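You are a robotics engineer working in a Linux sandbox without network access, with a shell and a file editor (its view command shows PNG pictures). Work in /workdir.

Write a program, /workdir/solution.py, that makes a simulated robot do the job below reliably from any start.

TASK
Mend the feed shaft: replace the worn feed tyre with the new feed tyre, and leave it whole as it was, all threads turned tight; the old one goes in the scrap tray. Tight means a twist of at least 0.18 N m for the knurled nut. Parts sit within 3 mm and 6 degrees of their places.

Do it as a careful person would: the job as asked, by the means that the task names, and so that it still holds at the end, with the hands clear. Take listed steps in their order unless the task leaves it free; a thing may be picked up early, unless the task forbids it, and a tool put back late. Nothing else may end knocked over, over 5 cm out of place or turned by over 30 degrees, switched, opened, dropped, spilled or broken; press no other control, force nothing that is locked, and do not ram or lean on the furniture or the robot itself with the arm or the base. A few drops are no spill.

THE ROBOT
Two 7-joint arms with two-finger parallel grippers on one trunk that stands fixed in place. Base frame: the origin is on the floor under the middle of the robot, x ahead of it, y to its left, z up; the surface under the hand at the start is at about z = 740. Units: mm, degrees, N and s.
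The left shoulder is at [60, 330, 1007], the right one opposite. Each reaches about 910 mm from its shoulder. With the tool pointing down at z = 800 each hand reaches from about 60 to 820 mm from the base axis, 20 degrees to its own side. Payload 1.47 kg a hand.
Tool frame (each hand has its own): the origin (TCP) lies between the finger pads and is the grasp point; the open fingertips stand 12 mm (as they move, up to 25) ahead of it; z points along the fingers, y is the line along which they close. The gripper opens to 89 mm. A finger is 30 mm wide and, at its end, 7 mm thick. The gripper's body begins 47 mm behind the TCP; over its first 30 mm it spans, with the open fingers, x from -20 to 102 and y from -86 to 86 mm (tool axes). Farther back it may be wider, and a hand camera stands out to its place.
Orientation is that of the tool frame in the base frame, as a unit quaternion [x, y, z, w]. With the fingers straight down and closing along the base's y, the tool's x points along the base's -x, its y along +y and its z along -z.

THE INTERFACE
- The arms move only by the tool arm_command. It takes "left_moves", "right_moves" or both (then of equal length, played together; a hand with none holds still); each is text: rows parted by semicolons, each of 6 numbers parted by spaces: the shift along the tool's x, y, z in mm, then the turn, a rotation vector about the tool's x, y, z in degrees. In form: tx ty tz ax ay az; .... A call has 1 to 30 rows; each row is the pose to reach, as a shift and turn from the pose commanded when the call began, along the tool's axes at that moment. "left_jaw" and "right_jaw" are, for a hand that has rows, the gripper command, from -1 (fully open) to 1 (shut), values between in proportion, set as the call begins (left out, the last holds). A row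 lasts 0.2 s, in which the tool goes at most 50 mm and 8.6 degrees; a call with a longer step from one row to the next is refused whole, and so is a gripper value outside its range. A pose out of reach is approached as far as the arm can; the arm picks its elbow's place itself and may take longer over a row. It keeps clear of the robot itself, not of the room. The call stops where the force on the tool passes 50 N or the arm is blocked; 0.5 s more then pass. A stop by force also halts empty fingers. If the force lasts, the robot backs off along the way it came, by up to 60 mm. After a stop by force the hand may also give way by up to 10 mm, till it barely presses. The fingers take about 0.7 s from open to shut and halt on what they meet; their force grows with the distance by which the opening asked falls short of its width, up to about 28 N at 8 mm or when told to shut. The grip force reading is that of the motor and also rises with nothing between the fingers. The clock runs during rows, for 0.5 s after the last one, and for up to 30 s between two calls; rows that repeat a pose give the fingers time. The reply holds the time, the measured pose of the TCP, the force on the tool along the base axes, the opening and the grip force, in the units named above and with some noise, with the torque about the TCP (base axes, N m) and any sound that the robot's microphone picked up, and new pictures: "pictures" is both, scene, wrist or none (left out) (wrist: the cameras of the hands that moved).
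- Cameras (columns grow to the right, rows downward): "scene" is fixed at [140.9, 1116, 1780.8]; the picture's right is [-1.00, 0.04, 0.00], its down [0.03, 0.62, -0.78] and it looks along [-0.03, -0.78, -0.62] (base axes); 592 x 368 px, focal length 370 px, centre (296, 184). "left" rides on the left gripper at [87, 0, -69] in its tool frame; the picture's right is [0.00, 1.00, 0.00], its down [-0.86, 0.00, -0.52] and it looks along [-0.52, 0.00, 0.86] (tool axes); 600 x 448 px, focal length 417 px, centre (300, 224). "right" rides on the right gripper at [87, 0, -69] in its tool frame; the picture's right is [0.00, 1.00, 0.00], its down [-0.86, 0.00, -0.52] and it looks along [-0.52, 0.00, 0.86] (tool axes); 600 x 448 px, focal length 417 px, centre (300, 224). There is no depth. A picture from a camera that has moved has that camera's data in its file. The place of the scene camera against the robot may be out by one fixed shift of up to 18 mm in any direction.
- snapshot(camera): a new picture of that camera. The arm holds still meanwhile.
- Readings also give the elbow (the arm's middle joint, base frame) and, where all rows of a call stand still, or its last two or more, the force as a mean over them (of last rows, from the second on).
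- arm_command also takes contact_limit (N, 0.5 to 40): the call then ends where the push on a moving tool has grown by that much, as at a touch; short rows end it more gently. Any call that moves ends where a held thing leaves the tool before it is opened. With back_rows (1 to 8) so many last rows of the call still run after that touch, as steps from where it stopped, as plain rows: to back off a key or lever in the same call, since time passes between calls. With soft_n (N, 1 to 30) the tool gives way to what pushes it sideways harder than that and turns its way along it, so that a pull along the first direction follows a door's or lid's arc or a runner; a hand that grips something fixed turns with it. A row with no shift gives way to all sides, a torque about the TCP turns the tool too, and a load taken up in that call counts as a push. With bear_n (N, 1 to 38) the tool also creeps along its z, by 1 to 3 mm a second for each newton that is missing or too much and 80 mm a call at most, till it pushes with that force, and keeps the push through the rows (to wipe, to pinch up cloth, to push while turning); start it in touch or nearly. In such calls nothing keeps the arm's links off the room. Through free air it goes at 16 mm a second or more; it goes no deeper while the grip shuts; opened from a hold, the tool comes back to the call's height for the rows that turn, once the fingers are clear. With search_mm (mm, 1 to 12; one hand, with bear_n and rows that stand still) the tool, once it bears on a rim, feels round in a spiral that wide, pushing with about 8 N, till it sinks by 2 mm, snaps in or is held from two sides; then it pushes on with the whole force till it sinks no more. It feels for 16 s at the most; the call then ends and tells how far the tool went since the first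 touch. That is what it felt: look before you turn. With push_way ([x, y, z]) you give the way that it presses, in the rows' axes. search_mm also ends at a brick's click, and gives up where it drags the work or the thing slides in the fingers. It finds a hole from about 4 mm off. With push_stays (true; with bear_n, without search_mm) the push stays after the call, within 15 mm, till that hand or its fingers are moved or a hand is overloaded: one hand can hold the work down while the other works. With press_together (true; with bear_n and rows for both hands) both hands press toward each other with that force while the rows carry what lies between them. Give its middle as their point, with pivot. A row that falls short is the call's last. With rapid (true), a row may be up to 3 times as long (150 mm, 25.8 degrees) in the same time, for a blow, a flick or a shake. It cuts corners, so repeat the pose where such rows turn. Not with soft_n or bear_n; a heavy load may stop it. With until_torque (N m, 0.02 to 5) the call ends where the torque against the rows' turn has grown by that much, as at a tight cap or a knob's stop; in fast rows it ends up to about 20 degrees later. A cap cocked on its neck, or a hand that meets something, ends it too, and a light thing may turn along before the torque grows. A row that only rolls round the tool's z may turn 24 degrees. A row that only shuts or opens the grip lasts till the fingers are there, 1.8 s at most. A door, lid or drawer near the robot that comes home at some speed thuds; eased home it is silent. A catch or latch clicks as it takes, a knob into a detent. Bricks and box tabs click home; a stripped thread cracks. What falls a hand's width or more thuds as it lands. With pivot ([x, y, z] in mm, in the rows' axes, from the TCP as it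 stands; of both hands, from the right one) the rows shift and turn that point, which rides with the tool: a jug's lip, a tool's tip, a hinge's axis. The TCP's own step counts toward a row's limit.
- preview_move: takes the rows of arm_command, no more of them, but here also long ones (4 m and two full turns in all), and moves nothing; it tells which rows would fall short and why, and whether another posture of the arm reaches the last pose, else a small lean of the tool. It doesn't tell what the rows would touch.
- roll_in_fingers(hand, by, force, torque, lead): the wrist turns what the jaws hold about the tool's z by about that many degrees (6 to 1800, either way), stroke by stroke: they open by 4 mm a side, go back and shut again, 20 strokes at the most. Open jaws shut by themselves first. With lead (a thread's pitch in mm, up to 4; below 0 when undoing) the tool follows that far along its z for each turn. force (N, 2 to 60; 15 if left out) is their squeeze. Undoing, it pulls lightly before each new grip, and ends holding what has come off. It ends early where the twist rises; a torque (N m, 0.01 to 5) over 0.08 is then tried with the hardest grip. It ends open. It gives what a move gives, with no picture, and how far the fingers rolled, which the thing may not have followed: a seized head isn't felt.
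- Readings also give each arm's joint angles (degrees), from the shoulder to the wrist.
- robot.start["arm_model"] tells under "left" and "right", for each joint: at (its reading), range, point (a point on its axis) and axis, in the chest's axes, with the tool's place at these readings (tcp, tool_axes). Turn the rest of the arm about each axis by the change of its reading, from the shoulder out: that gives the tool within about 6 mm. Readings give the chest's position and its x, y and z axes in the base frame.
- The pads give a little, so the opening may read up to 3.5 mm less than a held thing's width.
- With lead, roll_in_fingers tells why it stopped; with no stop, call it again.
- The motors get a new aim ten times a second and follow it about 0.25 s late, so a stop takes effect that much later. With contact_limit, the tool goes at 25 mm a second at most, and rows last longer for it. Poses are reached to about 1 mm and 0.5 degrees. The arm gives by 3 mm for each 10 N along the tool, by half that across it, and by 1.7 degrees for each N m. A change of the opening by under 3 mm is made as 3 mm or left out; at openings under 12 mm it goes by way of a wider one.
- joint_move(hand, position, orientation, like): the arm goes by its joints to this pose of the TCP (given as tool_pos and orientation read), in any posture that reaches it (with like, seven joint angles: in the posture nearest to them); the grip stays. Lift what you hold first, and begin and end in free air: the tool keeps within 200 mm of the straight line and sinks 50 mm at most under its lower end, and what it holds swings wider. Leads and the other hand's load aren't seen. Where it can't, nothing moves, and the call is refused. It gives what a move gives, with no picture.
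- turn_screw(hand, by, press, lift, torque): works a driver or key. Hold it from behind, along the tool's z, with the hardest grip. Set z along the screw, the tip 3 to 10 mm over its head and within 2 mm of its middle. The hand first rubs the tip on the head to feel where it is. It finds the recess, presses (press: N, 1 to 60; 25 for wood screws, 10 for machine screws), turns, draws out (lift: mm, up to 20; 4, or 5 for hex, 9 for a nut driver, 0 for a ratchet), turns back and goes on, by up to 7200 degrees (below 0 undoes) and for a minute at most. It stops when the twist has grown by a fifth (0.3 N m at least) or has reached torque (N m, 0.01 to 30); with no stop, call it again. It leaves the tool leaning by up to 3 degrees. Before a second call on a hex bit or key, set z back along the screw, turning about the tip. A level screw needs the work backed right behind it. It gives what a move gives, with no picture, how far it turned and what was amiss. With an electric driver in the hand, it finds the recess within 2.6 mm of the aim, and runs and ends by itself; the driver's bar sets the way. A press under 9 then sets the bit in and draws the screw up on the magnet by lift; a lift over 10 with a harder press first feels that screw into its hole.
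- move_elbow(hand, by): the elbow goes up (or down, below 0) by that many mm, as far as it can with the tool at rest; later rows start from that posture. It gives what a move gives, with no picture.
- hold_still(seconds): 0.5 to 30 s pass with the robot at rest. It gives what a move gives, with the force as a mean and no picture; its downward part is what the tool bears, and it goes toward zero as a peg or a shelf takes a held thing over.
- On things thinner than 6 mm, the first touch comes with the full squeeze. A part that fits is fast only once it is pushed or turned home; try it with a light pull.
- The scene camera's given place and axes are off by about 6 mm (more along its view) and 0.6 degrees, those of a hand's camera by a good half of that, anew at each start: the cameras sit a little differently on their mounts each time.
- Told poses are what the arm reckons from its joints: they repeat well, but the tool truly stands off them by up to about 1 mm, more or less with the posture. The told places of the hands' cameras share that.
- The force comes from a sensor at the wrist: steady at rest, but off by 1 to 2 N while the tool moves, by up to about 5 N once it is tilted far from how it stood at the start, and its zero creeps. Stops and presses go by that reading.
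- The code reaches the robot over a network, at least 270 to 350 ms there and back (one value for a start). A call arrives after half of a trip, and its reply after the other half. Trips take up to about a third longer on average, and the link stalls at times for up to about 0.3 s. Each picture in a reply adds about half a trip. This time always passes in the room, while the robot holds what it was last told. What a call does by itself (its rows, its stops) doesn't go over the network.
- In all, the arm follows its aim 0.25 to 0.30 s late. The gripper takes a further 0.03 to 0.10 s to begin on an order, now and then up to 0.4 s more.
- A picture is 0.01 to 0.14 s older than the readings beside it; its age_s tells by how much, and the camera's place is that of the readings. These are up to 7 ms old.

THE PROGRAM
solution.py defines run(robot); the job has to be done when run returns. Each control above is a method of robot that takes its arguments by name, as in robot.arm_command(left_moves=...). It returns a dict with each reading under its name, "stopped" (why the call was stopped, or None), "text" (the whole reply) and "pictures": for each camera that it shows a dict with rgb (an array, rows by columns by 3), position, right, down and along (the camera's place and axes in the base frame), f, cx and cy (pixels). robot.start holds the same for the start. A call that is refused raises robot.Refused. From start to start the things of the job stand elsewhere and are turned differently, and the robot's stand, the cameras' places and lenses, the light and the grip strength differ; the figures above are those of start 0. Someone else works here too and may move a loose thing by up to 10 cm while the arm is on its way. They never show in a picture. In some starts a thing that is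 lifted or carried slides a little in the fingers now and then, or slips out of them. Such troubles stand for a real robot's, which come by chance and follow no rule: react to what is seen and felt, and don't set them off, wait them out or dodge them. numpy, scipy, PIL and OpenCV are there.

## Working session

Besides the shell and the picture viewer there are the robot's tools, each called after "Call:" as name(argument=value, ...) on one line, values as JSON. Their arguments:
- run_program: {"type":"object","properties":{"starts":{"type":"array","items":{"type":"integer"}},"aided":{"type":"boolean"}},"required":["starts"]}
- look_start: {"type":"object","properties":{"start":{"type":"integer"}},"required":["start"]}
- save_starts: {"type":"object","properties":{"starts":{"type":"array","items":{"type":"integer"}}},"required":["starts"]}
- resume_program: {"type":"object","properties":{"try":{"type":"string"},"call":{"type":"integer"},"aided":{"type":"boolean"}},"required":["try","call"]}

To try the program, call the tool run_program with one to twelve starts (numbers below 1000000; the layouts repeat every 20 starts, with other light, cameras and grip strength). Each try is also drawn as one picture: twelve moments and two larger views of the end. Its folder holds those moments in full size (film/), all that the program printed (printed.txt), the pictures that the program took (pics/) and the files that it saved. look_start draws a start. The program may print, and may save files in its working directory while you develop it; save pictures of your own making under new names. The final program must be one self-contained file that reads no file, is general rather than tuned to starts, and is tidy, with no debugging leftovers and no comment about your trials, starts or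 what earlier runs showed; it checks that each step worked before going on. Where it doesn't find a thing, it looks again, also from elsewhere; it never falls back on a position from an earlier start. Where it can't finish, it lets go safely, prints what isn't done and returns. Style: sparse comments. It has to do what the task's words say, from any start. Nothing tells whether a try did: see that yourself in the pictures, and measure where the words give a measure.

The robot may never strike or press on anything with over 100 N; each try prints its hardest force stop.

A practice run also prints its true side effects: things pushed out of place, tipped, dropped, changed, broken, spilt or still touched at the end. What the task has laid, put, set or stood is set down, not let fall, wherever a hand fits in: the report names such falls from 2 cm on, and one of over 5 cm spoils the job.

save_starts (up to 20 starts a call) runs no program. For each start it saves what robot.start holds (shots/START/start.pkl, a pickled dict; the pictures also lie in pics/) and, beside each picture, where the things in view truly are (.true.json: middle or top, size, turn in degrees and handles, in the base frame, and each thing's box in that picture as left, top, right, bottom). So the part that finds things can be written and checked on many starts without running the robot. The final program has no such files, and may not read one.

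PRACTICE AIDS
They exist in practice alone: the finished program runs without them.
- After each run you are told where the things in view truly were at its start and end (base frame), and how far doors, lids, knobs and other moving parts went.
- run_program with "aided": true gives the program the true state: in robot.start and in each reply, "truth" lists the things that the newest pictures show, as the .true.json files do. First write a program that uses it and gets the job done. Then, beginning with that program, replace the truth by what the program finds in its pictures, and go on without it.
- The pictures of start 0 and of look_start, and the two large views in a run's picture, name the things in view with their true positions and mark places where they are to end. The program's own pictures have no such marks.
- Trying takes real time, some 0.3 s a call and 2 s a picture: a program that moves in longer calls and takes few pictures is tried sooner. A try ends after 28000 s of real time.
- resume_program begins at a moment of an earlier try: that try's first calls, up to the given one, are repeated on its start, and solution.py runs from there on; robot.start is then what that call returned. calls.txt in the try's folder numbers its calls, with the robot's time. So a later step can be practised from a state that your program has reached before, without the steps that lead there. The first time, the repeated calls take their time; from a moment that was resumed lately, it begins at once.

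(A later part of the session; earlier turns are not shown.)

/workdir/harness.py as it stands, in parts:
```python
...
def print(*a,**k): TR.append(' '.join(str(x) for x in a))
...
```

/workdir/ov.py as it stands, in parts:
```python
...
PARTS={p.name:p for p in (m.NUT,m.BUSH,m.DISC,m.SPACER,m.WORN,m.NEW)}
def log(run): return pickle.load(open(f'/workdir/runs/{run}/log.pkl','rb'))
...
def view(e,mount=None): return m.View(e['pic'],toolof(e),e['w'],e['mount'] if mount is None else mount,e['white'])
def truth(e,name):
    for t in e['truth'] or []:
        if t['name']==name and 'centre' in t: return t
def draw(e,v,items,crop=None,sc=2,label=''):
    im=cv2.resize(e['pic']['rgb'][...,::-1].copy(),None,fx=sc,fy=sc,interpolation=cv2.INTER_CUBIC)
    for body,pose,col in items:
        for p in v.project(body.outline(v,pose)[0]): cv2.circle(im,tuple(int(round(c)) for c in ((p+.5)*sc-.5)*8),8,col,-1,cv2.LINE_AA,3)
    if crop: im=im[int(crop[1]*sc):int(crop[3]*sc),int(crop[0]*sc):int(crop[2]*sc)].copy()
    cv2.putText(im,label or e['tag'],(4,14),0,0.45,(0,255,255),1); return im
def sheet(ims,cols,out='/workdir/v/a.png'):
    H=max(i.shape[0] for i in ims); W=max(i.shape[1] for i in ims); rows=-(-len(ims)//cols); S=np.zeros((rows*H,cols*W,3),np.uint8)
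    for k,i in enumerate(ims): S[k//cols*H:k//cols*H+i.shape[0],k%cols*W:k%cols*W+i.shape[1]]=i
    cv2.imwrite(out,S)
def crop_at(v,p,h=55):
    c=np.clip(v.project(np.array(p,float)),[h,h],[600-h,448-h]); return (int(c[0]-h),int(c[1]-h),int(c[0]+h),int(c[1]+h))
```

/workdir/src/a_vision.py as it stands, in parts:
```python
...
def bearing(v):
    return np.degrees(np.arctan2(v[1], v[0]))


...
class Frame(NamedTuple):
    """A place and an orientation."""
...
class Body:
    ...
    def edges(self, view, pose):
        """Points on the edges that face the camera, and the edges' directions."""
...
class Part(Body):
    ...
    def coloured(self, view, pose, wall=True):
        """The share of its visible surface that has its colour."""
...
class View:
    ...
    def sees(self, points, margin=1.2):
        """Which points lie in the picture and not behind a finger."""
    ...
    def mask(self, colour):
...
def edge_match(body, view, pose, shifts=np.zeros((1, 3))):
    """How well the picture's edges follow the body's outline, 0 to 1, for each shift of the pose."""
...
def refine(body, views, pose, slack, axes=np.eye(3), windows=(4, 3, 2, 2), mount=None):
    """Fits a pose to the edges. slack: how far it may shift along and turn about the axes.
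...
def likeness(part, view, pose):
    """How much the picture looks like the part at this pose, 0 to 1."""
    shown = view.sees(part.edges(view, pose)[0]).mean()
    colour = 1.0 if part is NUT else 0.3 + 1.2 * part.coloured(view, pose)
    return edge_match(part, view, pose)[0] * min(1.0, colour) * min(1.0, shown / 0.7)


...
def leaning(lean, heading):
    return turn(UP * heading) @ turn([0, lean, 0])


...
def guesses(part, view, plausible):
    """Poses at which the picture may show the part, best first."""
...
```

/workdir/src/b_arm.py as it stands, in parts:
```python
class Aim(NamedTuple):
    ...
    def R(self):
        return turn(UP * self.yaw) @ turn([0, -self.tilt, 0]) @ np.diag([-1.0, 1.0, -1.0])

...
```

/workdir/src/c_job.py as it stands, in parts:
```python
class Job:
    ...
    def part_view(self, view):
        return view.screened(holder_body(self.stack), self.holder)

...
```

```bash
cd /workdir && cat src/c_job.py
```

```text
class Job:
    def __init__(self, robot):
        self.right, self.left = Arm(robot, "right"), Arm(robot, "left")
        self.stack = [WORN, SPACER, DISC, BUSH, NUT]
        self.loose = {}         # poses of the parts that are known to rest off the shaft
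        self.seated = {}        # by seat, the gap that the camera read before the part was touched
        self.holder = self.tray = None
        self.blocked = []       # aims on the way to which the fingers met something
        self.tries = 0
        self.cells = grid(np.arange(200.0, 900, 5), np.arange(-600.0, 600, 5), [TABLE])
        self.bare = np.zeros(len(self.cells), bool)

    # ---- finding things

    def use(self, arm):
        (self.left if arm is self.right else self.right).park()
        if self.holder is not None and not arm.calibrated:
            self.calibrate(arm)
        return arm

    def look_from(self, arm, aim, width):
        arm.rise()
        arm.move(aim._replace(yaw=arm.yaw_at(aim.p, aim.yaw)), step=45.0, width=width)
        return arm.look()

    def sweep(self, near):
        """Views of the whole table from high up, nearest first, and from other places at each try."""
        aside = 40 * min(self.tries, 1) * turn(UP * 137 * self.tries)[:2, 0]
        spots = [np.array([x, y]) for x in (300.0, 470.0) for y in (-420.0, -220.0, -20.0, 180.0, 400.0)]
        spots.sort(key=lambda spot: (spot[1] > 300) != (near[1] > 300) or apart(spot + [120, 0], near) / 1e4)
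        for spot in spots:
            arm = self.use(self.left if spot[1] > 300 else self.right)
            aim = arm.over(spot + aside, TABLE + 290)
            yield self.look_from(arm, aim._replace(yaw=arm.sign * max(0.0, arm.sign * aim.yaw - 10)), OPEN)

    def search(self, name, finder, views, near):
        for view in chain(views, self.sweep(near)):
            found = finder(view)
            if found is not None:
                return found
        raise Setback(f"the {name} is nowhere to be seen")

    def map_table(self, view):
        seen = view.sees(self.cells, 6.0)
        if seen.any():
            self.bare[seen] |= view.sample(view.mask("table"), view.project(self.cells[seen])[:, None])[:, 0] > 0.9

    def find_holder(self, view):
        def plausible(pose):
            if self.holder is not None:
                return apart(pose.p, self.holder.p) < 130
            return DISC.coloured(view, Frame(np.array([*pose.p[:2], DISC.seat]))) > 0.25

        return find_block(holder_body(self.stack, True), view, "slate", plausible)

    def find_tray(self, views, near):
        self.tray = self.search("scrap tray", lambda view: find_block(TRAY, view, "red"), views, near)

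    def survey(self):
        views = [self.right.first_view, self.left.first_view]
        for view in views:
            self.map_table(view)
        self.holder = self.search("shaft holder", self.find_holder, views, self.right.aim.p)
        self.find_tray(views, self.holder.p)
        found = [fit_loose(NEW, [view], pose) for view in views for pose in guesses(NEW, view, self.in_work_area)[:4]]
        match, pose = max(found, key=lambda item: item[0], default=(0, None))
        if match > 0.5:
            self.loose[NEW] = pose
        self.use(self.right)
        if NEW not in self.loose:
            self.locate(NEW)

    def calibrate(self, arm):
        """Fits the camera's mount to views of the holder from several sides."""
        if arm is self.right:
            view = self.look_from(arm, arm.over(self.holder.p, CRUISE + 40), OPEN)
            self.holder, before = self.find_holder(view), self.holder
            if self.holder is None or apart(before.p, self.holder.p) > 25:
                raise Setback("the shaft holder isn't where it seemed to be")
            top = arm.over(self.holder.p, reach=720.0)
            aims = [top._replace(yaw=top.yaw - 130), top._replace(yaw=top.yaw - 65).shifted(40 * UP),
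                    aim_for(top.at_height(SHAFT_TOP + 5).p, [0, 0, 60], top.yaw, 30), top]
        else:
            way = unit(self.holder.p[:2] - arm.shoulder)
            top = arm.over(self.holder.p[:2] - 50 * way, reach=600.0)
            aims = [top._replace(yaw=top.yaw - 20), arm.over(top.p[:2] - 70 * way, CRUISE + 70)]
        views = [self.look_from(arm, aim, OPEN) for aim in aims]
        body, mount = holder_body(self.stack, True), np.zeros(6)
        slack = (6, 6, 0.7, 0, 0, 3) if arm is self.right else (0.5, 0.5, 0.5, 0, 0, 0.5)
        pose = refine(body, views, self.holder, slack, windows=(14, 12, 10, 8, 6, 5, 4, 3, 2, 2, 2), mount=mount)
        note("calibration", arm.side, mount, pose.p, [edge_match(body, view, pose)[0] for view in views])
        if min(edge_match(body, view, pose)[0] for view in views) < 0.5:
            raise Setback(f"the {arm.side} camera's views of the holder don't agree")
        arm.mount, arm.calibrated = mount, True
        if arm is self.right:
            self.holder = pose
        for view in views:
            self.map_table(view)

    def track_holder(self, view):
        """Updates the holder's pose from a close view; tells whether it is about where it was."""
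        body = holder_body(self.stack)
        poses = [Frame(self.holder.p, turn(UP * a) @ self.holder.R) for a in span(9, 3)]
        pose = best_match(body, view, poses, grid(span(6, 1), span(6, 1), [0]))[0][1]
        pose = refine(body, [view], pose, (3, 3, 0, 0, 0, 3), windows=(3, 2, 2))
        matches = [edge_match(shape, view, pose)[0] for shape in (body, Body(block=PLATE, covers=body.covers))]
        note("holder", pose.p, bearing(pose.R[:, 0]), matches)
        if max(matches) > 0.55:
            self.holder = pose
        return max(matches) > 0.55

    def visit_holder(self, swing=0.0):
        """Brings the open right hand over the shaft and returns its view."""
        for _ in range(3):
            arm = self.use(self.right)
            aim = arm.over(self.holder.p, reach=720.0)
            view = self.look_from(arm, aim._replace(yaw=aim.yaw - swing), 60.0)
            if self.track_holder(view):
                return view
            found = self.search("shaft holder", self.find_holder, [view], self.holder.p)
            self.holder = Frame(np.array([*found.p[:2], self.holder.p[2]]), found.R)
            swing += 35.0
        raise Setback("the shaft holder isn't seen clearly")

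    def gap(self, part):
        """Looks how far over its seat the part sits on the shaft; None if it isn't on it."""
        self.stack = [other for other in self.stack if other is not part]
        for swing in (0.0, 60.0):
            self.stack.append(part)
            gap = gap_on_shaft(part, self.visit_holder(swing), self.holder)
            if gap is not None:
                return gap - self.seated.setdefault(part.seat, np.clip(gap, -2, 2))
            self.stack.pop()
        return None

    def in_work_area(self, point, margin):
        """Whether a loose part can be here: on the table, in reach and not in the shaft's way."""
        edge = np.percentile(self.cells[self.bare, 0], 2) if self.bare.any() else 0.0
        return (edge - 30 - margin < point[0] < self.holder.p[0] + 230 + margin and abs(point[1]) < 700 + margin
                and apart(point, self.holder.p) > 28 - margin)

    def hand_for(self, point):
        return self.use(self.right if apart(point, self.right.shoulder) < 790 or point[1] < 0 else self.left)

    def part_view(self, view):
        return view.screened(holder_body(self.stack), self.holder)

    def circle(self, near):
        """Views of a place from four sides."""
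        arm = self.hand_for(near)
        top = arm.over(near[:2] + 25 * turn(UP * 137 * self.tries)[:2, 0], CRUISE + 35, reach=620.0)
        for swing in (0, 80, 160, 240):
            yield self.look_from(arm, top._replace(yaw=top.yaw + arm.sign * (swing + 20 * (self.tries % 3))), OPEN)

    def hunt(self, part, near):
        """Searches until two views agree on the part's pose. Returns that and the views that show it."""
        def rests(pose):
            height = pose.p[2] - part.depth(pose.R) - TABLE
            crowded = min(apart(pose.p, thing.p) for thing in (self.holder, self.tray)) < 100
            return -5 < height < (46 if crowded else 14) and self.in_work_area(pose.p, 0)

        seen = []
        for view in map(self.part_view, chain(self.circle(near), self.sweep(near))):
            new = guesses(part, view, self.in_work_area)
            pairs = [(view, other, pose) for other, _ in seen for pose in new]
            pairs += [(other, view, pose) for other, poses in seen for pose in poses]
            seen.append((view, new))
            found = []
            for first, second, pose in pairs:
                if unit(first.eye.p - pose.p) @ unit(second.eye.p - pose.p) < 0.985:
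                    match, pose = find_again(part, [first, second], pose, 30)
                    if match > 0.55 and rests(pose) and min(likeness(part, v, pose) for v in (first, second)) > 0.48:
                        found.append(pose)
            views = [v for v, _ in seen]
            if found:
                pose = max(found, key=lambda pose: sum(likeness(part, v, pose) for v in views))
                note("hunted", part.name, pose.p, pose.lean, [likeness(part, v, pose) for v in views])
                return pose, sorted(views, key=lambda v: -likeness(part, v, pose))[:2]
        raise Setback(f"the {part.name} is nowhere to be seen")

    def locate(self, part):
        """Finds a loose part and returns the views that show it."""
        expected, pose = self.loose.pop(part, None), None
        if expected and part.lean(expected.R) < 20:
            arm = self.hand_for(expected.p)
            views = [self.part_view(self.look_from(arm, arm.over(expected.p), 70.0))]
            pose = find_standing(part, views[0], expected)
        if pose is None:
            pose, views = self.hunt(part, expected.p if expected else self.holder.p)
        self.loose[part] = pose
        return views

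    # ---- room to move

    def headroom(self, points, margin, but=None):
        """How far the points have to rise to be over all known things that are within the margin of them."""
        def block(pose, half):
            return (abs(pose.into(points)[:, :2]) - half[:2]).max(1)

        def off(pose):
            return np.linalg.norm((points - pose.p)[:, :2], axis=1)

        shaft, body = off(self.holder), holder_body(self.stack)
        things = [(shaft - radius, TABLE + top) for radius, _, top in body.solids + body.covers]
        things += [(block(self.holder, PLATE), TABLE + PLATE[2]),
                   (abs(block(self.tray, TRAY.block) + 2) - 2, TABLE + TRAY.block[2])]
        for part, pose in self.loose.items():
            if part is not but:
                radius = np.hypot(part.radius, part.height / 2 * (pose.lean > 10))
                things.append((off(pose) - radius, pose.p[2] + part.depth(pose.R)))
        return max((top - points[side < margin, 2]).max(initial=-np.inf) for side, top in things)

    def fits(self, aim, opening, part):
        """Whether the open hand has room at the aim without leaning over what stands behind the work."""
        points = aim.frame.out(hand_hull(opening))
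        behind = max(self.holder.p[0] + 150, aim.p[0] + 60) + 0.7 * (points[:, 2] - TABLE)
        return (points[:, 0] < behind).all() and self.headroom(points, 2.5, part) < 1

    def from_cells(self, point):
        return np.linalg.norm(self.cells[:, :2] - point[:2], axis=1)

    def free_spots(self, arm, near):
        """Places on the bare table with room for a part and the fingers; near ones far from the edge first."""
        bare = self.bare.reshape(len(np.unique(self.cells[:, 0])), -1).astype(np.uint8)
        bare = cv2.morphologyEx(bare, cv2.MORPH_CLOSE, np.ones((2, 2), np.uint8))
        room = 5 * cv2.distanceTransform(np.pad(bare, 1), cv2.DIST_L2, 5)[1:-1, 1:-1].ravel()
        good = (room > 28) & (self.from_cells(self.holder.p) > 105) & (self.from_cells(self.tray.p) > 110)
        good &= self.cells[:, 0] < self.holder.p[0] + 70
        for reacher in (arm, self.right):
            good &= abs(self.from_cells(reacher.shoulder) - 490) < 180
        for part, pose in self.loose.items():
            good &= self.from_cells(pose.p) > (90 if part is NEW else 65)
        cost = self.from_cells(near) - np.minimum(room, 45) + 1.5 * np.maximum(self.holder.p[0] - self.cells[:, 0], 0)
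        for _ in range(16):
            if not good.any():
                break
            spot = self.cells[good][cost[good].argmin()]
            good &= self.from_cells(spot) > 25
            yield spot

    def yaws(self, arm, point):
        """Yaws for working at a point, easiest first; after repeated setbacks others come first."""
        offsets = np.roll([0, -15, 20, 40, 60, 80, 105, 130, 160, 190, 220, 250], -3 * (self.tries // 3))
        return list(arm.yaw_at(point) + arm.sign * offsets)

    def choose(self, arm, part, pose, grasps):
        """The first of the grasps for which there is room and which the arm reaches, or None."""
        beyond = set()
        for grasp in grasps:
            aim = grasp.aim(pose)
            if (aim.yaw, aim.tilt) not in beyond and self.fits(aim, grasp.width + grasp.gape, part):
                if any(apart(aim.p, other.p) < 8 and abs(turn_of(aim.R.T @ other.R)).max() < 25 for other in self.blocked):
                    continue
                if arm.reaches(aim.at_height(CRUISE), aim):
                    return grasp
                beyond.add((aim.yaw, aim.tilt))
        return None

    def working_grasps(self, part, point):
        """Grasps of a standing part with which the right hand can put it on the shaft."""
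        return [Grasp(part.hold(part.tilt), yaw, part.tilt, part.width) for yaw in self.yaws(self.right, point)]

    def any_grasps(self, arm, part):
        """Grasps of a part however it rests, first those with which it can be stood up."""
        pose = self.loose[part]
        axis = pose.R[:, 2]
        if abs(axis[2]) > 0.93:
            sides = [bearing(thing.R[:, 0]) + k for thing in (self.holder, self.tray) for k in (0, 90, 180, 270)]
            ways = [(yaw, part.width) for yaw in self.yaws(arm, pose.p) + sides]
        else:
            ways = [(bearing(axis) + k, part.width) for k in (0, 180)]
            ways += [(bearing(axis) + k, part.height - 1.5) for k in (90, 270) if abs(axis[2]) < 0.2]
        ranked = []
        for tilt, (yaw, width) in product((0.0, 30.0, -50.0), ways):
            R = Aim(UP, yaw, tilt).R
            left = min(part.lean(Aim(UP, yaw, then).R @ R.T @ pose.R) for then in TILTS)
            for aside, gape in product((0, 6, -6, 11, -11), (GAPE, 7.0)):
                point = part.hold(tilt, abs(axis[2]) < 0.7) + aside * Aim(UP, 0.0, tilt).R[0]
                ranked.append(((left + 10) // 30, abs(aside) - gape, Grasp(point, arm.yaw_at(pose.p, yaw), tilt, width, gape)))
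        return [grasp for *_, grasp in sorted(ranked, key=lambda item: item[:2])]
< truncated lines 283-305 >
...lf.part_view(arm.look())
        pose = find_again(part, views + [close], pose, 8)[1]
        note("close", part.name, pose.p, pose.lean, [likeness(part, v, pose) for v in views + [close]])
        if likeness(part, close, pose) < 0.4:
            raise Setback(f"the {part.name} is no longer where it was")
        self.loose[part], aim = pose, grasp.aim(pose)
        arm.move(aim.at_height(arm.aim.p[2] - 12))
        if arm.move(aim, step=5.0, touch=4.0):
            if arm.aim.p[2] > aim.p[2] + 4:
                self.blocked.append(aim)
                raise Setback(f"the fingers met something on the way to the {part.name}")
            arm.move(arm.aim.shifted(1.5 * UP))
        self.close_on(arm, part, pose, grasp.width)

    def carry(self, arm, goal):
        """Takes the held part to the goal, as low as the things on the way allow."""
        hull = np.vstack([hand_hull(arm.width), arm.grip.out(arm.held.rims())])
        path = []
        for aim in [arm.aim] + arm.steps([goal.at_height(arm.aim.p[2])], 8.0, 7.0):
            points = aim.frame.out(hull)
            path.append(aim.shifted(max(self.headroom(points, 16.0) + 14, TABLE + LOW - points[:, 2].min()) * UP))
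        heights = np.array([aim.p[2] for aim in path])
        heights[[0, -1]] = max(heights[0], arm.aim.p[2]), max(heights[-1], goal.p[2])
        heights = np.minimum(np.maximum.accumulate(heights), np.maximum.accumulate(heights[::-1])[::-1])
        bends = np.r_[1, abs(np.diff(heights, 2)), 1] > 0.3
        arm.move(*(aim.at_height(z) for aim, z, bend in zip(path, heights, bends) if bend), goal)

    def set_down(self, arm, aim):
        """Lowers the held part to the aim and lets go once it bears on something."""
        part = arm.held
        if not arm.move(aim.shifted(-14 * UP), step=3.5, touch=3.0) or arm.aim.p[2] > aim.p[2] + 12:
            self.bare &= self.from_cells(arm.tool.out(arm.grip.p)) > 30
            raise Setback(f"the {part.name} can't be set down there")
        self.loose[part] = arm.tool.carry(arm.grip)
        note("set down", part.name, self.loose[part].p, arm.aim.p[2] - aim.p[2])
        arm.release()
        arm.rise()

    def resting_aim(self, arm, spot, tilt):
        """An aim at which the held part or the fingers touch down at the spot, or None."""
        tips = grid([-15, 15], [0], [finger_reach(arm.width)]) - arm.grip.p
        R = Aim(spot, 0.0, tilt).R
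        pose = Frame(spot + max(arm.held.depth(R @ arm.grip.R), -(tips @ R.T)[:, 2].min()) * UP)
        grasp = self.choose(arm, arm.held, pose, [Grasp(arm.grip.p, yaw, tilt, arm.width) for yaw in self.yaws(arm, spot)])
        return grasp and grasp.aim(pose)

    def put_aside(self, arm):
        """Sets the held part down on a free place of the table, as upright as the hand can."""
        part = arm.held
        best = min(TILTS, key=lambda tilt: part.lean(Aim(UP, 0.0, tilt).R @ arm.grip.R))
        for tilt, spot in product((best, 0.0), self.free_spots(arm, arm.aim.p)):
            pose = Frame(spot + part.height / 2 * UP)
            roomy = any(self.fits(grasp.aim(pose), grasp.width + GAPE, part) for grasp in self.working_grasps(part, spot)[:5])
            aim = roomy and self.resting_aim(arm, spot, tilt)
            if aim:
                self.carry(arm, aim.shifted(LOW * UP))
                return self.set_down(arm, aim)
        raise Setback(f"there is no free place for the {part.name}")

    def shift(self, part, views):
        """Stands a part up, or brings it to where the right hand can take it."""
        pose = self.loose[part]
        for arm in (self.right, self.left):
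            if apart(pose.p, arm.shoulder) < 830:
                self.use(arm).rise()
                grasp = self.choose(arm, part, pose, self.any_grasps(arm, part))
                if grasp:
                    note("shift", arm.side, np.round(grasp.point, 1), *np.round(grasp[1:], 1))
                    self.pick(arm, part, views, grasp)
                    return self.put_aside(arm)
        raise Setback(f"neither hand can get at the {part.name}")

    def fetch(self, part):
        """Ends with the part standing in the right hand."""
        for _ in range(6):
            views = self.locate(part)
            pose = self.loose[part]
            if pose.lean < 8 and apart(pose.p, self.right.shoulder) < 790:
                grasp = self.choose(self.use(self.right), part, pose, self.working_grasps(part, pose.p))
                if grasp:
                    return self.pick(self.right, part, views, grasp)
            self.shift(part, views)
        raise Setback(f"the {part.name} won't stand up")

    # ---- on the shaft

    def on_axis(self, z):
        return np.array([*self.holder.p[:2], z])

    def surround(self, part, gap):
        """Lowers the open fingers round the top part and returns its pose."""
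        arm, z = self.right, part.seat + gap * (gap > 1.5)

        def aim():
            return aim_for(self.on_axis(z), part.hold(part.tilt), arm.yaw_at(self.holder.p), part.tilt)

        arm.move(aim().shifted(max(SHAFT_TOP - z + part.height / 2 + 10, 30) * UP), width=part.width + GAPE)
        if not self.track_holder(arm.look()):
            raise Setback("the shaft holder has moved")
        arm.move(aim().at_height(arm.aim.p[2] - 5))
        if arm.move(aim(), step=5.0, touch=6.0) and arm.aim.p[2] > aim().p[2] + 3:
            raise Setback(f"the fingers met something on the way to the {part.name}")
        return Frame(self.on_axis(z))

    def wind(self, wrist):
        """Turns the open hand to about this wrist angle and centres it on the nut. Returns the nut's gap."""
        arm = self.right
        arm.roll(arm.wrist - wrist, 0.0, NUT.width + 12)
        view = arm.look()
        gap = gap_on_shaft(NUT, view, self.holder) if self.track_holder(view) else None
        if gap is None:
            raise Setback("the knurled nut isn't seen on the shaft")
        arm.move(aim_for(self.on_axis(NUT.seat + gap), NUT.hold(0.0), arm.aim.yaw))
        return gap

    def unscrew(self):
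        """Turns the nut until a light pull lifts it, and returns its pose."""
        arm = self.right
        for _ in range(12):
            gap = self.wind(155.0)
            if gap < 2:
                arm.roll(30.0, 0.1, 0.0, swing=6.0)
            sweep = arm.wrist + 155.0
            if arm.roll(sweep, PITCH * sweep / 360, 0.0, until_torque=0.25):
                raise Setback("the knurled nut turns too hard")
            if gap + PITCH * sweep / 360 > THREAD - 1:
                before = arm.tool.p[2]
                arm.move(arm.aim.at_height(before + 2.8))
                note("pull", arm.tool.p[2] - before)
                if arm.tool.p[2] > before + 1.4:
                    return Frame(arm.tool.out(NUT.hold(0.0)))
        raise Setback("the knurled nut doesn't come off")

    def take_off(self, part, gap):
        arm, pose = self.right, self.surround(part, gap)
        self.close_on(arm, part, self.unscrew() if part is NUT else pose, part.width)
        self.stack.remove(part)
        if arm.move(arm.aim.shifted((SHAFT_TOP + 14 - arm.underside()) * UP), step=2.0 if part is NUT else 5.0, touch=6.0):
            raise Setback(f"the {part.name} sticks on the shaft")

    def shaft_aim(self, z):
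        """The aim that holds the part upright on the shaft's axis with its underside at z."""
        arm = self.right
        axis = arm.grip.R[:, 2] * -np.sign(arm.grip.R[2, 2])
        tilt = np.degrees(np.arctan2(-axis[0], -axis[2]))
        return aim_for(self.on_axis(z + arm.held.height / 2), arm.grip.p, arm.yaw_at(self.holder.p), tilt)

    def thread_on(self, part):
        """Puts the held part over the shaft's tip."""
        arm = self.right
        hover = self.shaft_aim(SHAFT_TOP + (14 if part.tilt else 30))
        self.carry(arm, hover)
        view = arm.look()
        if not arm.regard(view) or not self.track_holder(view):
            raise Setback(f"the {part.name} and the shaft aren't both seen")
        aim = self.shaft_aim(SHAFT_TOP + 3)
        if abs(aim.tilt - part.tilt) > 8 or abs(arm.grip.p - part.hold(part.tilt)).max() > 8:
            raise Setback(f"the {part.name} has slid too far in the fingers")
        arm.settle(aim, 0.35)
        if arm.move(self.shaft_aim(SHAFT_TOP - 5), step=1.6, touch=3.0):
            note("RIM", arm.tool.out(arm.grip.p) - self.holder.p)
            arm.press(np.zeros((2, 3)), bear_n=5, search_mm=3)
            if arm.underside() > SHAFT_TOP - 2.5:
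                raise Setback(f"the {part.name} didn't go over the shaft")
            self.felt_shaft(arm.tool.out(arm.grip.p))

    def felt_shaft(self, point):
        self.holder = Frame(np.r_[point[:2], self.holder.p[2]], self.holder.R)

    def centre_in_play(self):
        """Feels the held part's play round the shaft, just over where it stands, and goes to the middle of it."""
        arm = self.right
        z = arm.underside() + 3
        for way in np.eye(3)[:2]:
            ends = []
            for side in (2.2, -2.2):
                arm.move(self.shaft_aim(z).shifted(side * way), step=1.5)
                ends.append(arm.tool.out(arm.grip.p) - self.holder.p)
            note("play", (ends[0] - ends[1]) @ way, np.mean(ends, 0) @ way)
            self.felt_shaft(self.holder.p + way * (np.mean(ends, 0) @ way))
        arm.settle(self.shaft_aim(z), 0.25)

    def slide_down(self, part):
        """Lowers the held part to its seat. It may catch on the shoulder under the thread."""
        arm = self.right
        seat = part.seat - part.height / 2 + THREAD * (part is NUT)
        for k in range(10):
            arm.move(self.shaft_aim(seat - 5), step=2.0 if part is NUT else 5.0, touch=4.0)
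            note("lowered", part.name, arm.underside() - seat)
            if arm.underside() < seat + 3:
                break
            if k % 3 == 0 and arm.underside() < SHAFT_TOP - 8:
                self.centre_in_play()
            else:
                circle = [min(0.3 + 0.07 * n, 1.1) * turn(UP * 50 * n)[0] for n in range(14)]
                arm.press(circle + [np.zeros(3)], bear_n=2)
        self.stack = [other for other in self.stack if other is not part] + [part]
        arm.release()

    def run_down(self):
        """Turns the nut until it binds, and tells whether it is down then."""
        arm = self.right
        for _ in range(12):
            gap = self.wind(-155.0)
            sweep = 155.0 - arm.wrist
            if arm.roll(-sweep, -PITCH * sweep / 360 - 0.3, 0.0, swing=12.0 if gap < 3 else 23.0, until_torque=0.1):
                return gap < 4
        return False

    def tighten(self):
        """Turns the nut slowly up to the twist, then by small steps until the resting wrist reads it."""
        arm = self.right
        arm.jaw(NUT.width + 12)
        self.wind(-90.0)
        rest = arm.twist
        arm.jaw(0.0)
        for _ in range(3):
            if arm.roll(-45.0, -0.15, 0.0, swing=2.0, until_torque=TIGHT - 0.04):
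                break
        for _ in range(8):
            arm.roll(-3.0, 0.0, 0.0, swing=1.5)
            note("twist", arm.twist - rest)
            if arm.twist - rest > TIGHT:
                return arm.jaw(NUT.width + 12)
        raise Setback("the knurled nut doesn't get tight")

    # ---- the steps

    def strip(self, part):
        gap = self.gap(part)
        if gap is None:
            self.locate(part)
        else:
            self.take_off(part, gap)
            self.put_aside(self.right)

    def is_scrapped(self):
        self.find_tray(self.locate(WORN), self.tray.p)
        pose = self.loose[WORN]
        return abs(self.tray.into(pose.p)[:2]).max() < 45 and pose.p[2] < TABLE + 30

    def scrap(self):
        arm = self.right
        gap = None if WORN in self.loose else self.gap(WORN)
        if gap is not None:
            self.take_off(WORN, gap)
        elif self.is_scrapped():
            return
        else:
            self.fetch(WORN)
        aim = self.resting_aim(arm, self.tray.p + 4 * UP, arm.aim.tilt)
        if aim is None:
            raise Setback("there is no way into the scrap tray")
        self.carry(arm, aim.shifted(LOW * UP))
        self.set_down(arm, aim)
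        if not self.is_scrapped():
            raise Setback("the worn feed tyre isn't in the scrap tray")

    def fit(self, part):
        gap = None if part in self.loose else self.gap(part)
        limit = 2.5 + THREAD * (part is NUT)
        if gap is None:
            self.fetch(part)
            self.thread_on(part)
        elif gap > limit:
            self.close_on(self.right, part, self.surround(part, gap), part.width)
        else:
            return gap
        self.slide_down(part)
        gap = self.gap(part)
        if gap is None or gap > limit:
            raise Setback(f"the {part.name} isn't on its seat")
        return gap

    def screw_on(self):
        self.surround(NUT, self.fit(NUT))
        if not self.run_down():
            self.right.jaw(NUT.width + 12)
            self.strip(NUT)
            raise Setback("the knurled nut didn't run down its thread")
        self.tighten()
        gap = self.gap(NUT)
        if gap is None or gap > 2.5:
            raise Setback("the knurled nut isn't down")

    def steps(self):
        yield "find the shaft, the tray and the new tyre", self.survey
        for part in (NUT, BUSH, DISC, SPACER):
            yield f"take off the {part.name}", partial(self.strip, part)
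        yield "put the worn feed tyre in the scrap tray", self.scrap
        for part in (NEW, SPACER, DISC, BUSH):
            yield f"fit the {part.name}", partial(self.fit, part)
        yield "screw the knurled nut on tight", self.screw_on

    def recover(self):
        """Sets down what is held and lifts the hands clear."""
        for arm in (self.right, self.left):
            if arm.held:
                middle = arm.tool.out(arm.grip.p)
                if apart(middle, self.holder.p) < 5 and arm.underside() < SHAFT_TOP - 3:
                    self.slide_down(arm.held)
                else:
                    self.put_aside(arm)
            if arm.aim.p[2] < CRUISE - 5:
                arm.jaw(arm.width + 8)
            arm.rise()

    def attempt(self, step):
        for self.tries in range(8):
            try:
                if self.tries:
                    self.recover()
                step()
                return True
            except Setback as why:
                print(f"setback: {why}")
        return False

    def withdraw(self):
        self.recover()
        self.right.park()
        self.left.park()


def run(robot):
    job = Job(robot)
    steps = list(job.steps())
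    while steps and job.attempt(steps[0][1]):
        steps.pop(0)
    if not job.attempt(job.withdraw):
        steps.append(("clear the hands", None))
    print("not done: " + "; ".join(name for name, _ in steps) if steps else "the feed shaft is mended")
```

```bash
cd /workdir && sed -n 278,310p src/c_job.py; cat t5.py; cat ov.py; cat build.sh; cat drop.py; cat tr.sh; ls
```

```text
            left = min(part.lean(Aim(UP, yaw, then).R @ R.T @ pose.R) for then in TILTS)
            for aside, gape in product((0, 6, -6, 11, -11), (GAPE, 7.0)):
                point = part.hold(tilt, abs(axis[2]) < 0.7) + aside * Aim(UP, 0.0, tilt).R[0]
                ranked.append(((left + 10) // 30, abs(aside) - gape, Grasp(point, arm.yaw_at(pose.p, yaw), tilt, width, gape)))
        return [grasp for *_, grasp in sorted(ranked, key=lambda item: item[:2])]

    # ---- holding parts

    def close_on(self, arm, part, pose, width):
        """Grips a part that rests at the pose, and notes how it sits in the hand."""
        arm.jaw(0.0)
        if abs(arm.width - width) > 3:
            raise Setback(f"the fingers missed the {part.name}")
        view, on_shaft = arm.look(), part in self.stack
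        body = part.threaded(pose.p[2]) if on_shaft else part
        slack = (0.2 if arm.aim.tilt else 1.5, 1.5, 0, 0, 0, 0)
        grip = arm.tool.holds(refine(body, [view], pose, slack, turn(UP * arm.aim.yaw), (5, 3, 2, 2)))
        seen = grip if on_shaft else find_in_hand(part, view, grip) or grip
        # The table tells the part's range better than its size does, so later looks are corrected by as much.
        arm.held, arm.held_width, arm.seen = part, arm.width, seen
        arm.correction = seen.holds(grip) if np.linalg.norm(seen.p - grip.p) < 2.5 else Frame(np.zeros(3))
        self.loose.pop(part, None)

    def pick(self, arm, part, views, grasp):
        pose = self.loose[part]
        aim = grasp.aim(pose)
        arm.move(aim.at_height(CRUISE), aim.shifted((2 * part.depth(pose.R) + 26) * UP), width=grasp.width + grasp.gape)
        close = self.part_view(arm.look())
        pose = find_again(part, views + [close], pose, 8)[1]
        note("close", part.name, pose.p, pose.lean, [likeness(part, v, pose) for v in views + [close]])
        if likeness(part, close, pose) < 0.4:
            raise Setback(f"the {part.name} is no longer where it was")
        self.loose[part], aim = pose, grasp.aim(pose)
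# emulates the hunt on logged views of a still scene
import sys,time,collections
from ov import *
from multiprocessing import Pool
def job(run):
    cv2.setNumThreads(1); L=log(run); groups=collections.defaultdict(list); out=[]
    for i,e in enumerate(L):
        if e['pos'][2]<935 or e['held'] or e['holder'] is None or not e['truth'] or not e['mount'].any(): continue
        for name,p in PARTS.items():
            t=truth(e,name)
            if t and m.apart(t['centre'],e['holder'][0])>10 and t['centre'][2]>700: groups[name,tuple(t['centre']),t['tilt']].append(i)
    for (name,c,tilt),idx in groups.items():
        p=PARTS[name]; tl=tilt if p.collar else min(tilt,180-tilt)
        if tl<3 and c[2]<757 and p is not m.NUT and m.apart(c,L[idx[0]]['holder'][0])>100 and name!='worn feed tyre': continue
        vs=[]
        for i in idx:
            v=view(L[i]); v.e=L[i]
            if v.sees(np.array([c],float),6)[0] and np.linalg.norm(v.eye.p-c)<480 and all(np.linalg.norm(v.eye.p-u.eye.p)>65 for u in vs): vs.append(v)
        if len(vs)<2: continue
        vs=vs[:4]; e=vs[0].e
        j=m.Job.__new__(m.Job); j.holder=m.Frame(*e['holder']); j.stack=[PARTS[n] for n in e['stack']]; j.tray=m.Frame(j.holder.p+[100,-165,0]); j.tries=0
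        j.cells=np.array([[j.holder.p[0]-230,0,740.]]); j.bare=np.ones(1,bool)
        j.circle=lambda near:iter(vs); j.sweep=lambda near:iter([]); t0=time.time()
        try:
            pose,used=j.hunt(p,j.holder.p); res=f'err {np.round(pose.p-c)} lean {p.lean(pose.R):.0f} like {np.round([m.likeness(p,v,pose) for v in used],2)}'
            bad=np.linalg.norm(pose.p-c)>3.5 or abs(p.lean(pose.R)-tl)>8
        except m.Setback: res='MISS'; bad=True
        out.append((bad,f'{run[4:]} {name} {np.round(np.array(c)-j.holder.p)} tilt {tl} views {[k for k in idx if any(L[k] is v.e for v in vs)]} {res} {time.time()-t0:.0f}s'))
    return out
if __name__=='__main__':
    R=sum(Pool(2).map(job,sys.argv[1:],1),[]); print(len(R),'cases; worst like',sorted(s.split('like ')[1][:11] for b,s in R if not b)[:5])
    for b,s in R:
        if b: print(s)
# helpers to rebuild views from a log and draw overlays
import pickle,importlib,cv2,numpy as np,sol_cur as m
np.set_printoptions(suppress=True,linewidth=250,precision=2)
PARTS={p.name:p for p in (m.NUT,m.BUSH,m.DISC,m.SPACER,m.WORN,m.NEW)}
def log(run): return pickle.load(open(f'/workdir/runs/{run}/log.pkl','rb'))
def toolof(e):
    x,y,z,w=e['quat']; h=np.array([x,y,z]); return m.Frame(np.array(e['pos'],float),m.turn(m.unit(h)*2*np.degrees(np.arctan2(np.linalg.norm(h),w))))
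def view(e,mount=None): return m.View(e['pic'],toolof(e),e['w'],e['mount'] if mount is None else mount,e['white'])
def truth(e,name):
    for t in e['truth'] or []:
        if t['name']==name and 'centre' in t: return t
def draw(e,v,items,crop=None,sc=2,label=''):
    im=cv2.resize(e['pic']['rgb'][...,::-1].copy(),None,fx=sc,fy=sc,interpolation=cv2.INTER_CUBIC)
    for body,pose,col in items:
        for p in v.project(body.outline(v,pose)[0]): cv2.circle(im,tuple(int(round(c)) for c in ((p+.5)*sc-.5)*8),8,col,-1,cv2.LINE_AA,3)
    if crop: im=im[int(crop[1]*sc):int(crop[3]*sc),int(crop[0]*sc):int(crop[2]*sc)].copy()
    cv2.putText(im,label or e['tag'],(4,14),0,0.45,(0,255,255),1); return im
def sheet(ims,cols,out='/workdir/v/a.png'):
    H=max(i.shape[0] for i in ims); W=max(i.shape[1] for i in ims); rows=-(-len(ims)//cols); S=np.zeros((rows*H,cols*W,3),np.uint8)
    for k,i in enumerate(ims): S[k//cols*H:k//cols*H+i.shape[0],k%cols*W:k%cols*W+i.shape[1]]=i
    cv2.imwrite(out,S)
def crop_at(v,p,h=55):
    c=np.clip(v.project(np.array(p,float)),[h,h],[600-h,448-h]); return (int(c[0]-h),int(c[1]-h),int(c[0]+h),int(c[1]+h))
#!/bin/bash
# build.sh: joins the sources and points solution.py at them through the harness
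cd /workdir; mkdir -p builds; n=$(date +%d%H%M%S); cat src/a_vision.py src/b_arm.py src/c_job.py > builds/sol_$n.py; cp builds/sol_$n.py sol_cur.py
python3 -m pyflakes sol_cur.py 2>/dev/null; python3 -c "import sol_cur"
{ echo "import sys; sys.path.insert(0,'/workdir'); import harness, numpy as np"; if [ -n "$1" ]; then cat $1; else echo "body=None"; fi; echo "def run(robot): harness.run(robot,'/workdir/builds/sol_$n.py',body)"; } > solution.py
def body(m,w):
    import inspect
    rng=np.random.default_rng(int(abs(w.start['right_tool_pos'][0])*10+abs(w.start['left_joint angles'][0])*10)+SEED)
    move=m.Arm.move; done=set()
    def faulty(self,*path,**kw):
        names=[f.function for f in inspect.stack(0)]
        key=self.held and (self.held.name,'thread_on' in names)
        if names[1]=='carry' and key not in done and 'shift' not in names and 'recover' not in names and WANT(key):
            done.add(key)
            aims=self.steps(path,12.,7.5); top=max(a.p[2] for a in aims)
            ok=[i for i,a in enumerate(aims[:-2]) if a.p[2]>top-70 and m.apart(a.p,w.job.holder.p)>12] or [0]
            k=int(rng.choice(ok)); move(self,*aims[:k+1])
            lean=float(rng.choice([0,0,8,-15,20]))
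            if lean: move(self,self.aim._replace(tilt=self.aim.tilt+lean).shifted(8*m.UP))
            at=self.tool.out(self.grip.p); name=self.held.name
            self.jaw(self.width+6); self.jaw(0.); w._r.hold_still(seconds=3)
            t=[t for t in w._r.snapshot(camera='scene').get('truth') or [] if t['name']==name and 'centre' in t]
            m.print('DROP',name,'from',np.round(at-w.job.holder.p),'lean',lean,'->',t and (np.round(np.array(t[0]['centre'])-w.job.holder.p),t[0].get('tilt'),round(m.apart(t[0]['centre'],at))))
            self.check_grip()
        return move(self,*path,**kw)
    m.Arm.move=faulty
    m.run(w)
#!/bin/bash
# tr.sh run from to : compact trace
awk -v a=$2 -v b=$3 '$1 ~ /^[0-9]+$/ {n=$1} n>=a && n<=b' runs/$1/trace.txt | sed 's/; the commanded pose.*//; s/ ([ 0-9.]*) / /; s/ Tz [-0-9.]*//; s/  */ /g; s/approached as far as the arm can//' | if [ -z "$4" ]; then sed 's/ q\[[^]]*\]//; s/ F\[[^]]*\]//'; else cat; fi | cut -c1-${5:-170}
__pycache__
aided1.py
build.sh
builds
col.py
dims.py
drop.py
ed.py
exp1.py
exp2.py
exp3.py
fitgeo.py
harness.py
lay.py
lib0.py
logsheet.py
mont.py
ov.py
pics
runs
s4.py
sheet.py
short.py
shots
sol_cur.py
solution.py
src
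src_v1
src_v2
src_v3
start0
t1.py
t2.py
t3.py
t4.py
t5.py
t6.py
tr.sh
v
vis.py
```

```bash
cd /workdir && cat > d1.py <<'EOF'
import sys
from ov import *
run,name=sys.argv[1],sys.argv[2]; idx=[int(a) for a in sys.argv[3:]]
L=log(run); p=PARTS[name]
e=L[idx[0]]
j=m.Job.__new__(m.Job); j.holder=m.Frame(*e['holder']); j.stack=[PARTS[n] for n in e['stack']]; j.tray=m.Frame(j.holder.p+[100,-165,0]); j.tries=0
j.cells=np.array([[j.holder.p[0]-230,0,740.]]); j.bare=np.ones(1,bool)
ims=[]
for i in idx:
    e=L[i]; v=j.part_view(view(e)); t=truth(e,name); c=np.array(t['centre'],float)
    print(i,t,e['stack'])
    G=m.guesses(p,v,j.in_work_area)
    for g in G[:5]: print('  guess',g.p-c,round(g.lean),round(m.bearing(g.R[:,2])),round(m.likeness(p,v,g),2),round(m.edge_match(p,v,g)[0],2),round(p.coloured(v,g),2))
    best=max(((m.likeness(p,v,m.Frame(c,m.leaning(t['tilt'],h))),h) for h in range(0,360,5)))
    pose=m.refine(p,[v],m.Frame(c,m.leaning(t['tilt'],best[1])),(2,2,1,3,3,3))
    print('  true',best,m.likeness(p,v,pose),m.edge_match(p,v,pose),p.coloured(v,pose), v.sees(p.edges(v,pose)[0]).mean())
    ims.append(draw(e,v,[(p,pose,(0,255,0))]+[(p,g,(0,0,255)) for g in G[:1]],crop_at(v,c,50),4,str(i)))
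    x0,y0,x1,y1=crop_at(v,c,50); ims.append(cv2.resize(np.dstack([v.mask(p.colour)[y0:y1,x0:x1]*255]*3).astype(np.uint8),None,fx=4,fy=4))
sheet(ims,4)
EOF
./build.sh; python3 d1.py 015_start7 "brass bush" 34 46 93 119
```

```text
34 {'name': 'brass bush', 'centre': [459.0, -42.0, 750.0], 'size': [21.0, 20.0, 15.0], 'yaw': -57.0, 'tilt': 90, 'foot_top_z': [737.0, 763.0]} ['worn feed tyre', 'long spacer', 'guide disc', 'brass bush']
  guess [-5.12 -3.55  9.  ] 90 135 0.5 0.5 0.64
  guess [0.97 0.14 9.  ] 90 105 0.48 0.48 0.76
  guess [-1.89 -2.15 11.01] 68 129 0.47 0.47 0.6
  guess [-0.31 -0.82  9.  ] 90 -150 0.42 0.42 0.64
  true (np.float64(0.5068229450286738), 115) 0.5005370081507101 [0.5] 0.6309375 0.8833333333333333
46 {'name': 'brass bush', 'centre': [459.0, -42.0, 750.0], 'size': [21.0, 20.0, 15.0], 'yaw': -57.0, 'tilt': 90, 'foot_top_z': [737.0, 763.0]} ['worn feed tyre', 'long spacer']
  guess [ 60.47 254.47  11.01] 68 103 0.63 0.63 0.88
  guess [-2.39  3.41 11.01] 68 -51 0.54 0.54 0.64
  guess [175.92 262.01  11.01] 68 103 0.5 0.54 0.52
  guess [128.64 260.46  11.01] 68 103 0.47 0.47 0.68
  guess [ 0.33  4.68 11.01] 68 -77 0.47 0.47 0.67
  true (np.float64(0.43166074180421743), 130) 0.4666570991809204 [0.47] 0.7099219 1.0
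93 {'name': 'brass bush', 'centre': [459.0, -42.0, 750.0], 'size': [21.0, 20.0, 15.0], 'yaw': -57.0, 'tilt': 90, 'foot_top_z': [737.0, 763.0]} ['new feed tyre']
  guess [-3.14 -3.18 11.01] 68 129 0.53 0.53 0.68
  guess [-0.55 -5.81  9.07] 22 180 0.45 0.49 0.51
  guess [-1.36 -5.68 11.08] 45 144 0.45 0.49 0.51
  guess [-1.52 -4.52 11.08] 45 108 0.36 0.49 0.36
  true (np.float64(0.508126904367886), 285) 0.48003223924543187 [0.48] 0.6157118 0.8620689655172413
119 {'name': 'brass bush', 'centre': [459.0, -42.0, 750.0], 'size': [21.0, 20.0, 15.0], 'yaw': -57.0, 'tilt': 90, 'foot_top_z': [737.0, 763.0]} ['new feed tyre', 'long spacer']
  guess [-1.23 12.29  9.07] 22 -60 0.56 0.56 0.74
  guess [-1.65 11.54 11.08] 45 -36 0.51 0.51 0.85
  guess [-0.16  7.36  9.07] 22 0 0.5 0.5 0.78
  guess [180.6  273.52   9.  ] 90 90 0.35 0.38 0.52
  guess [214.05 279.67  11.01] 68 0 0.31 0.31 0.64
  true (np.float64(0.3687051620526287), 35) 0.4717700703235225 [0.47] 0.9171289 1.0
```

View /workdir/v/a.png

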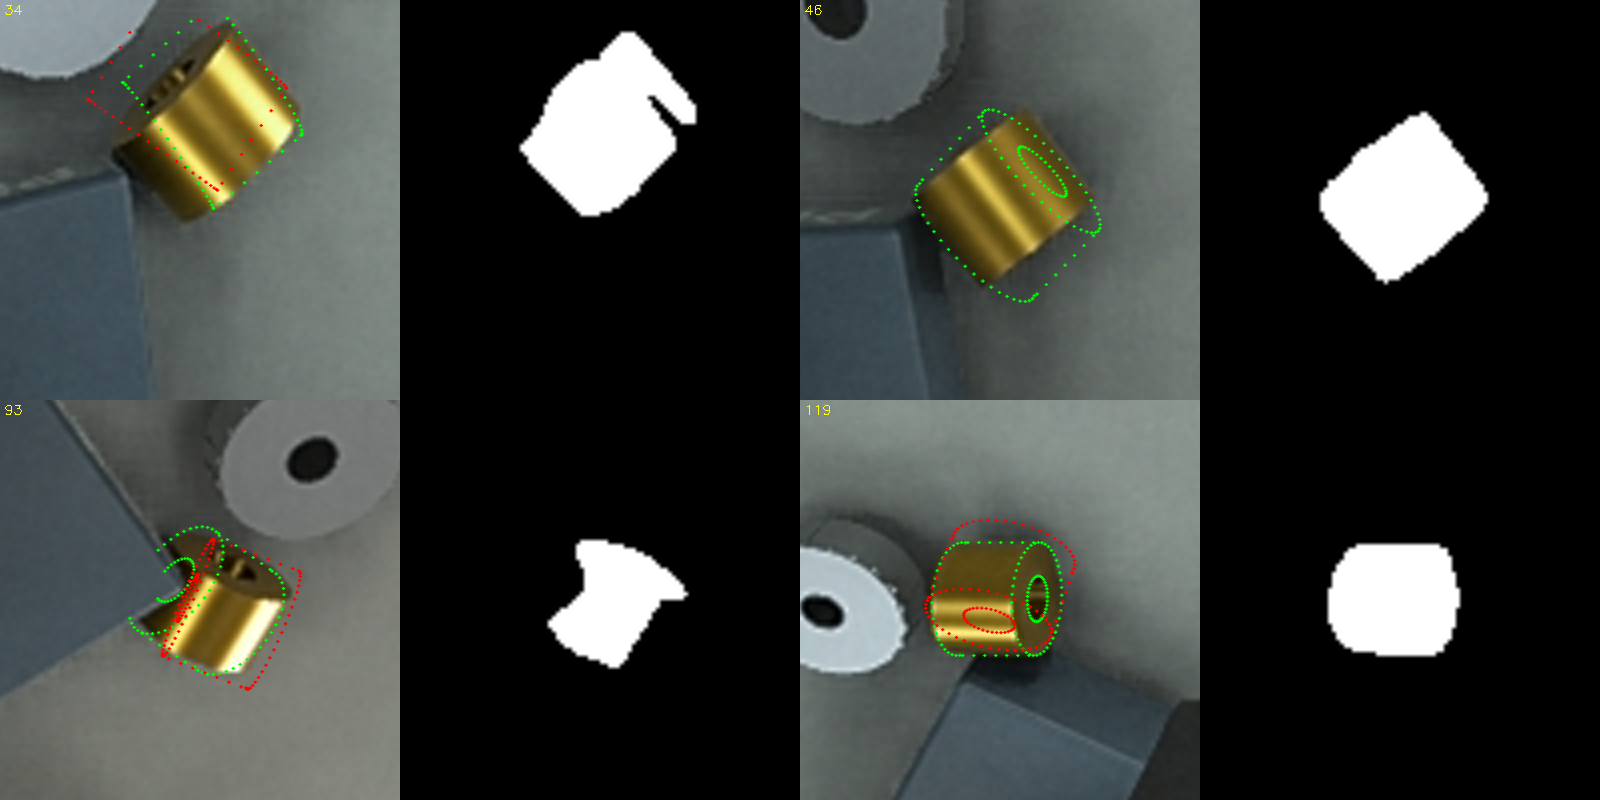

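```bash
cd /workdir && cp -r src src_v4 && cat t6.py | head -40 && cat harness.py
```

```text
from ov import *
import collections
G=collections.defaultdict(list)
for run in ['015_start%d'%k for k in (1,7,10,11,12,13)]+['013_start3','013_start16']:
    seen=set()
    for e in log(run):
        t=truth(e,'knurled nut') if e['truth'] else None
        if not t or e['holder'] is None or m.apart(t['centre'],e['holder'][0])<10 or not(t['tilt']<3 or t['tilt']>177) or t['centre'][2]>772: continue
        c=np.array(t['centre'],float); key=(tuple(np.round(np.array(e['pos'])/12)),tuple(np.round(np.array(e['quat'])*5)))
        v=view(e).screened(m.holder_body([PARTS[n] for n in e['stack']]),m.Frame(*e['holder'])); d=np.linalg.norm(v.eye.p-c)
        if key in seen or d>400 or v.sees(m.NUT.edges(v,m.Frame(c))[0]).mean()<0.9: continue
        seen.add(key); inv=t['tilt']>90; r=[]
        for flip in (False,True):
            R=m.leaning(180*flip,0); p=c+m.UP*5*(flip!=inv)*(1 if flip else -1)
            pose=m.best_match(m.NUT,v,[m.Frame(p,R)],m.grid(m.span(4,.5),m.span(4,.5),[0]))[0][1]
            pose=m.refine(m.NUT,[v],pose,(2,2,1,0,0,0)); r.append(m.edge_match(m.NUT,v,pose)[0])
            if not flip: r.append(m.edge_match(m.Body(circles=[(7.5,12.5)]),v,pose,m.grid(m.span(1.5,.5),m.span(1.5,.5),[0])).max())
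        G[inv,'close' if d<190 else 'far'].append(r+[m.NUT.coloured(v,pose)])
for k,r in sorted(G.items()):
    r=np.array(r); print(k,len(r),'up',np.percentile(r[:,0],[0,50,100]),'phantom',np.percentile(r[:,1],[0,10,50,90,100]),'inv-up',np.percentile(r[:,2]-r[:,0],[0,50,100]))
# development wrapper: logs calls, pictures and (if aided) the truth
import sys,pickle,time,traceback,importlib.util,numpy as np
np.set_printoptions(suppress=True,linewidth=250,precision=2)
def load(path):
    sp=importlib.util.spec_from_file_location('sol',path); m=importlib.util.module_from_spec(sp); sp.loader.exec_module(m); return m
import builtins
TR=[]
def print(*a,**k): TR.append(' '.join(str(x) for x in a))
class Wrap:
    def __init__(s,r):
        s._r=r; s.start=r.start; s.Refused=r.Refused; s.log=[]; s.last=dict(r.start); s.n=0; s.job=None; s.states={}; s.T={}
    def __getattr__(s,name):
        def call(**kw):
            t=time.time(); out=getattr(s._r,name)(**kw); s.n+=1
            fr=[f.name for f in traceback.extract_stack()[:-1] if 'sol_' in f.filename and f.name not in('run','attempt','command','<genexpr>','<lambda>')]
            tag='>'.join(fr[-3:])
            if name=='snapshot':
                h=kw['camera']; s.log.append(dict(n=s.n,tag=f'{s.n} '+'>'.join(fr[-3:-1]),hand=h,pic=out['pictures'][h],pos=s.last[h+'_tool_pos'],quat=s.last[h+'_orientation'],w=s.last[h+'_grip_width'],truth=out.get('truth'),mount=getattr(s.job,h).mount.copy(),white=getattr(s.job,h).white,holder=s.job.holder and tuple(s.job.holder),stack=[p.name for p in s.job.stack],held=getattr(s.job,h).held and (getattr(s.job,h).held.name,tuple(getattr(s.job,h).grip))))
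                ch=''
                for t_ in out.get('truth') or []:
                    if 'centre' in t_:
                        v=(t_['centre'],t_.get('tilt'),t_['yaw'] if 'holder' in t_['name'] else None)
                        if s.T.get(t_['name'])!=v and t_['name'] in s.T: ch+=f" [{t_['name']} {v[0]} tilt {v[1]} yaw {t_['yaw']}]"
                        s.T[t_['name']]=v
                print(f'{s.n:4d} look#{len(s.log)-1} {h} {tag}{ch}')
            elif name=='preview_move':
                if 'fall short' in out['text']: print(f'{s.n:4d} preview {out["text"][:130]}')
            else:
                s.last.update(out); h='left' if 'left_moves' in kw or kw.get('hand')=='left' else 'right'
                ex=' | '.join(l for l in out['text'].split('\n') if not l.startswith(('left_','right_','chest','t:','right joints','left joints')))
                if 'as much as was asked' in ex and 'force' in ex: ex='TOUCH '+ex[11:18]+(' heard' if 'heard' in ex else '')
                print(f"{s.n:4d} {out['t']:6.1f} ({time.time()-t:4.1f}) {h[0]} {tag} {out[h+'_tool_pos']} F{out[h+'_wrist_force']} Tz {out[h+'_wrist_torque'][2]} w{out[h+'_grip_width']} q{[int(q) for q in out[h+'_joint angles']]} {ex[:260]}")
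            return out
        return call
def make(robot,path):
    m=load(path); w=Wrap(robot)
    def note(*a):
        if len(a)==2 and isinstance(a[1],dict): return
        print('       *',*[np.round(x,2) if isinstance(x,(float,list,np.floating)) else x for x in a])
    m.note=note
    def say(*a): builtins.print(f'[{w.n} t{w.last["t"]:.0f}]',*a); print('!!!!!!',*a)
    m.print=say
    init=m.Job.__init__
    def init2(self,*a): w.job=self; init(self,*a)
    m.Job.__init__=init2
    return m,w
def run(robot,path,body=None):
    m,w=make(robot,path); t0=time.time()
    try: (body or (lambda m,w:m.run(w)))(m,w)
    except Exception: traceback.print_exc(file=sys.stdout)
    open('trace.txt','w').write('\n'.join(TR)+'\n')
    pickle.dump(w.log,open('log.pkl','wb')); builtins.print('real %.0f s, sim %.0f s, %d calls'%(time.time()-t0,w.last['t'],w.n))
```

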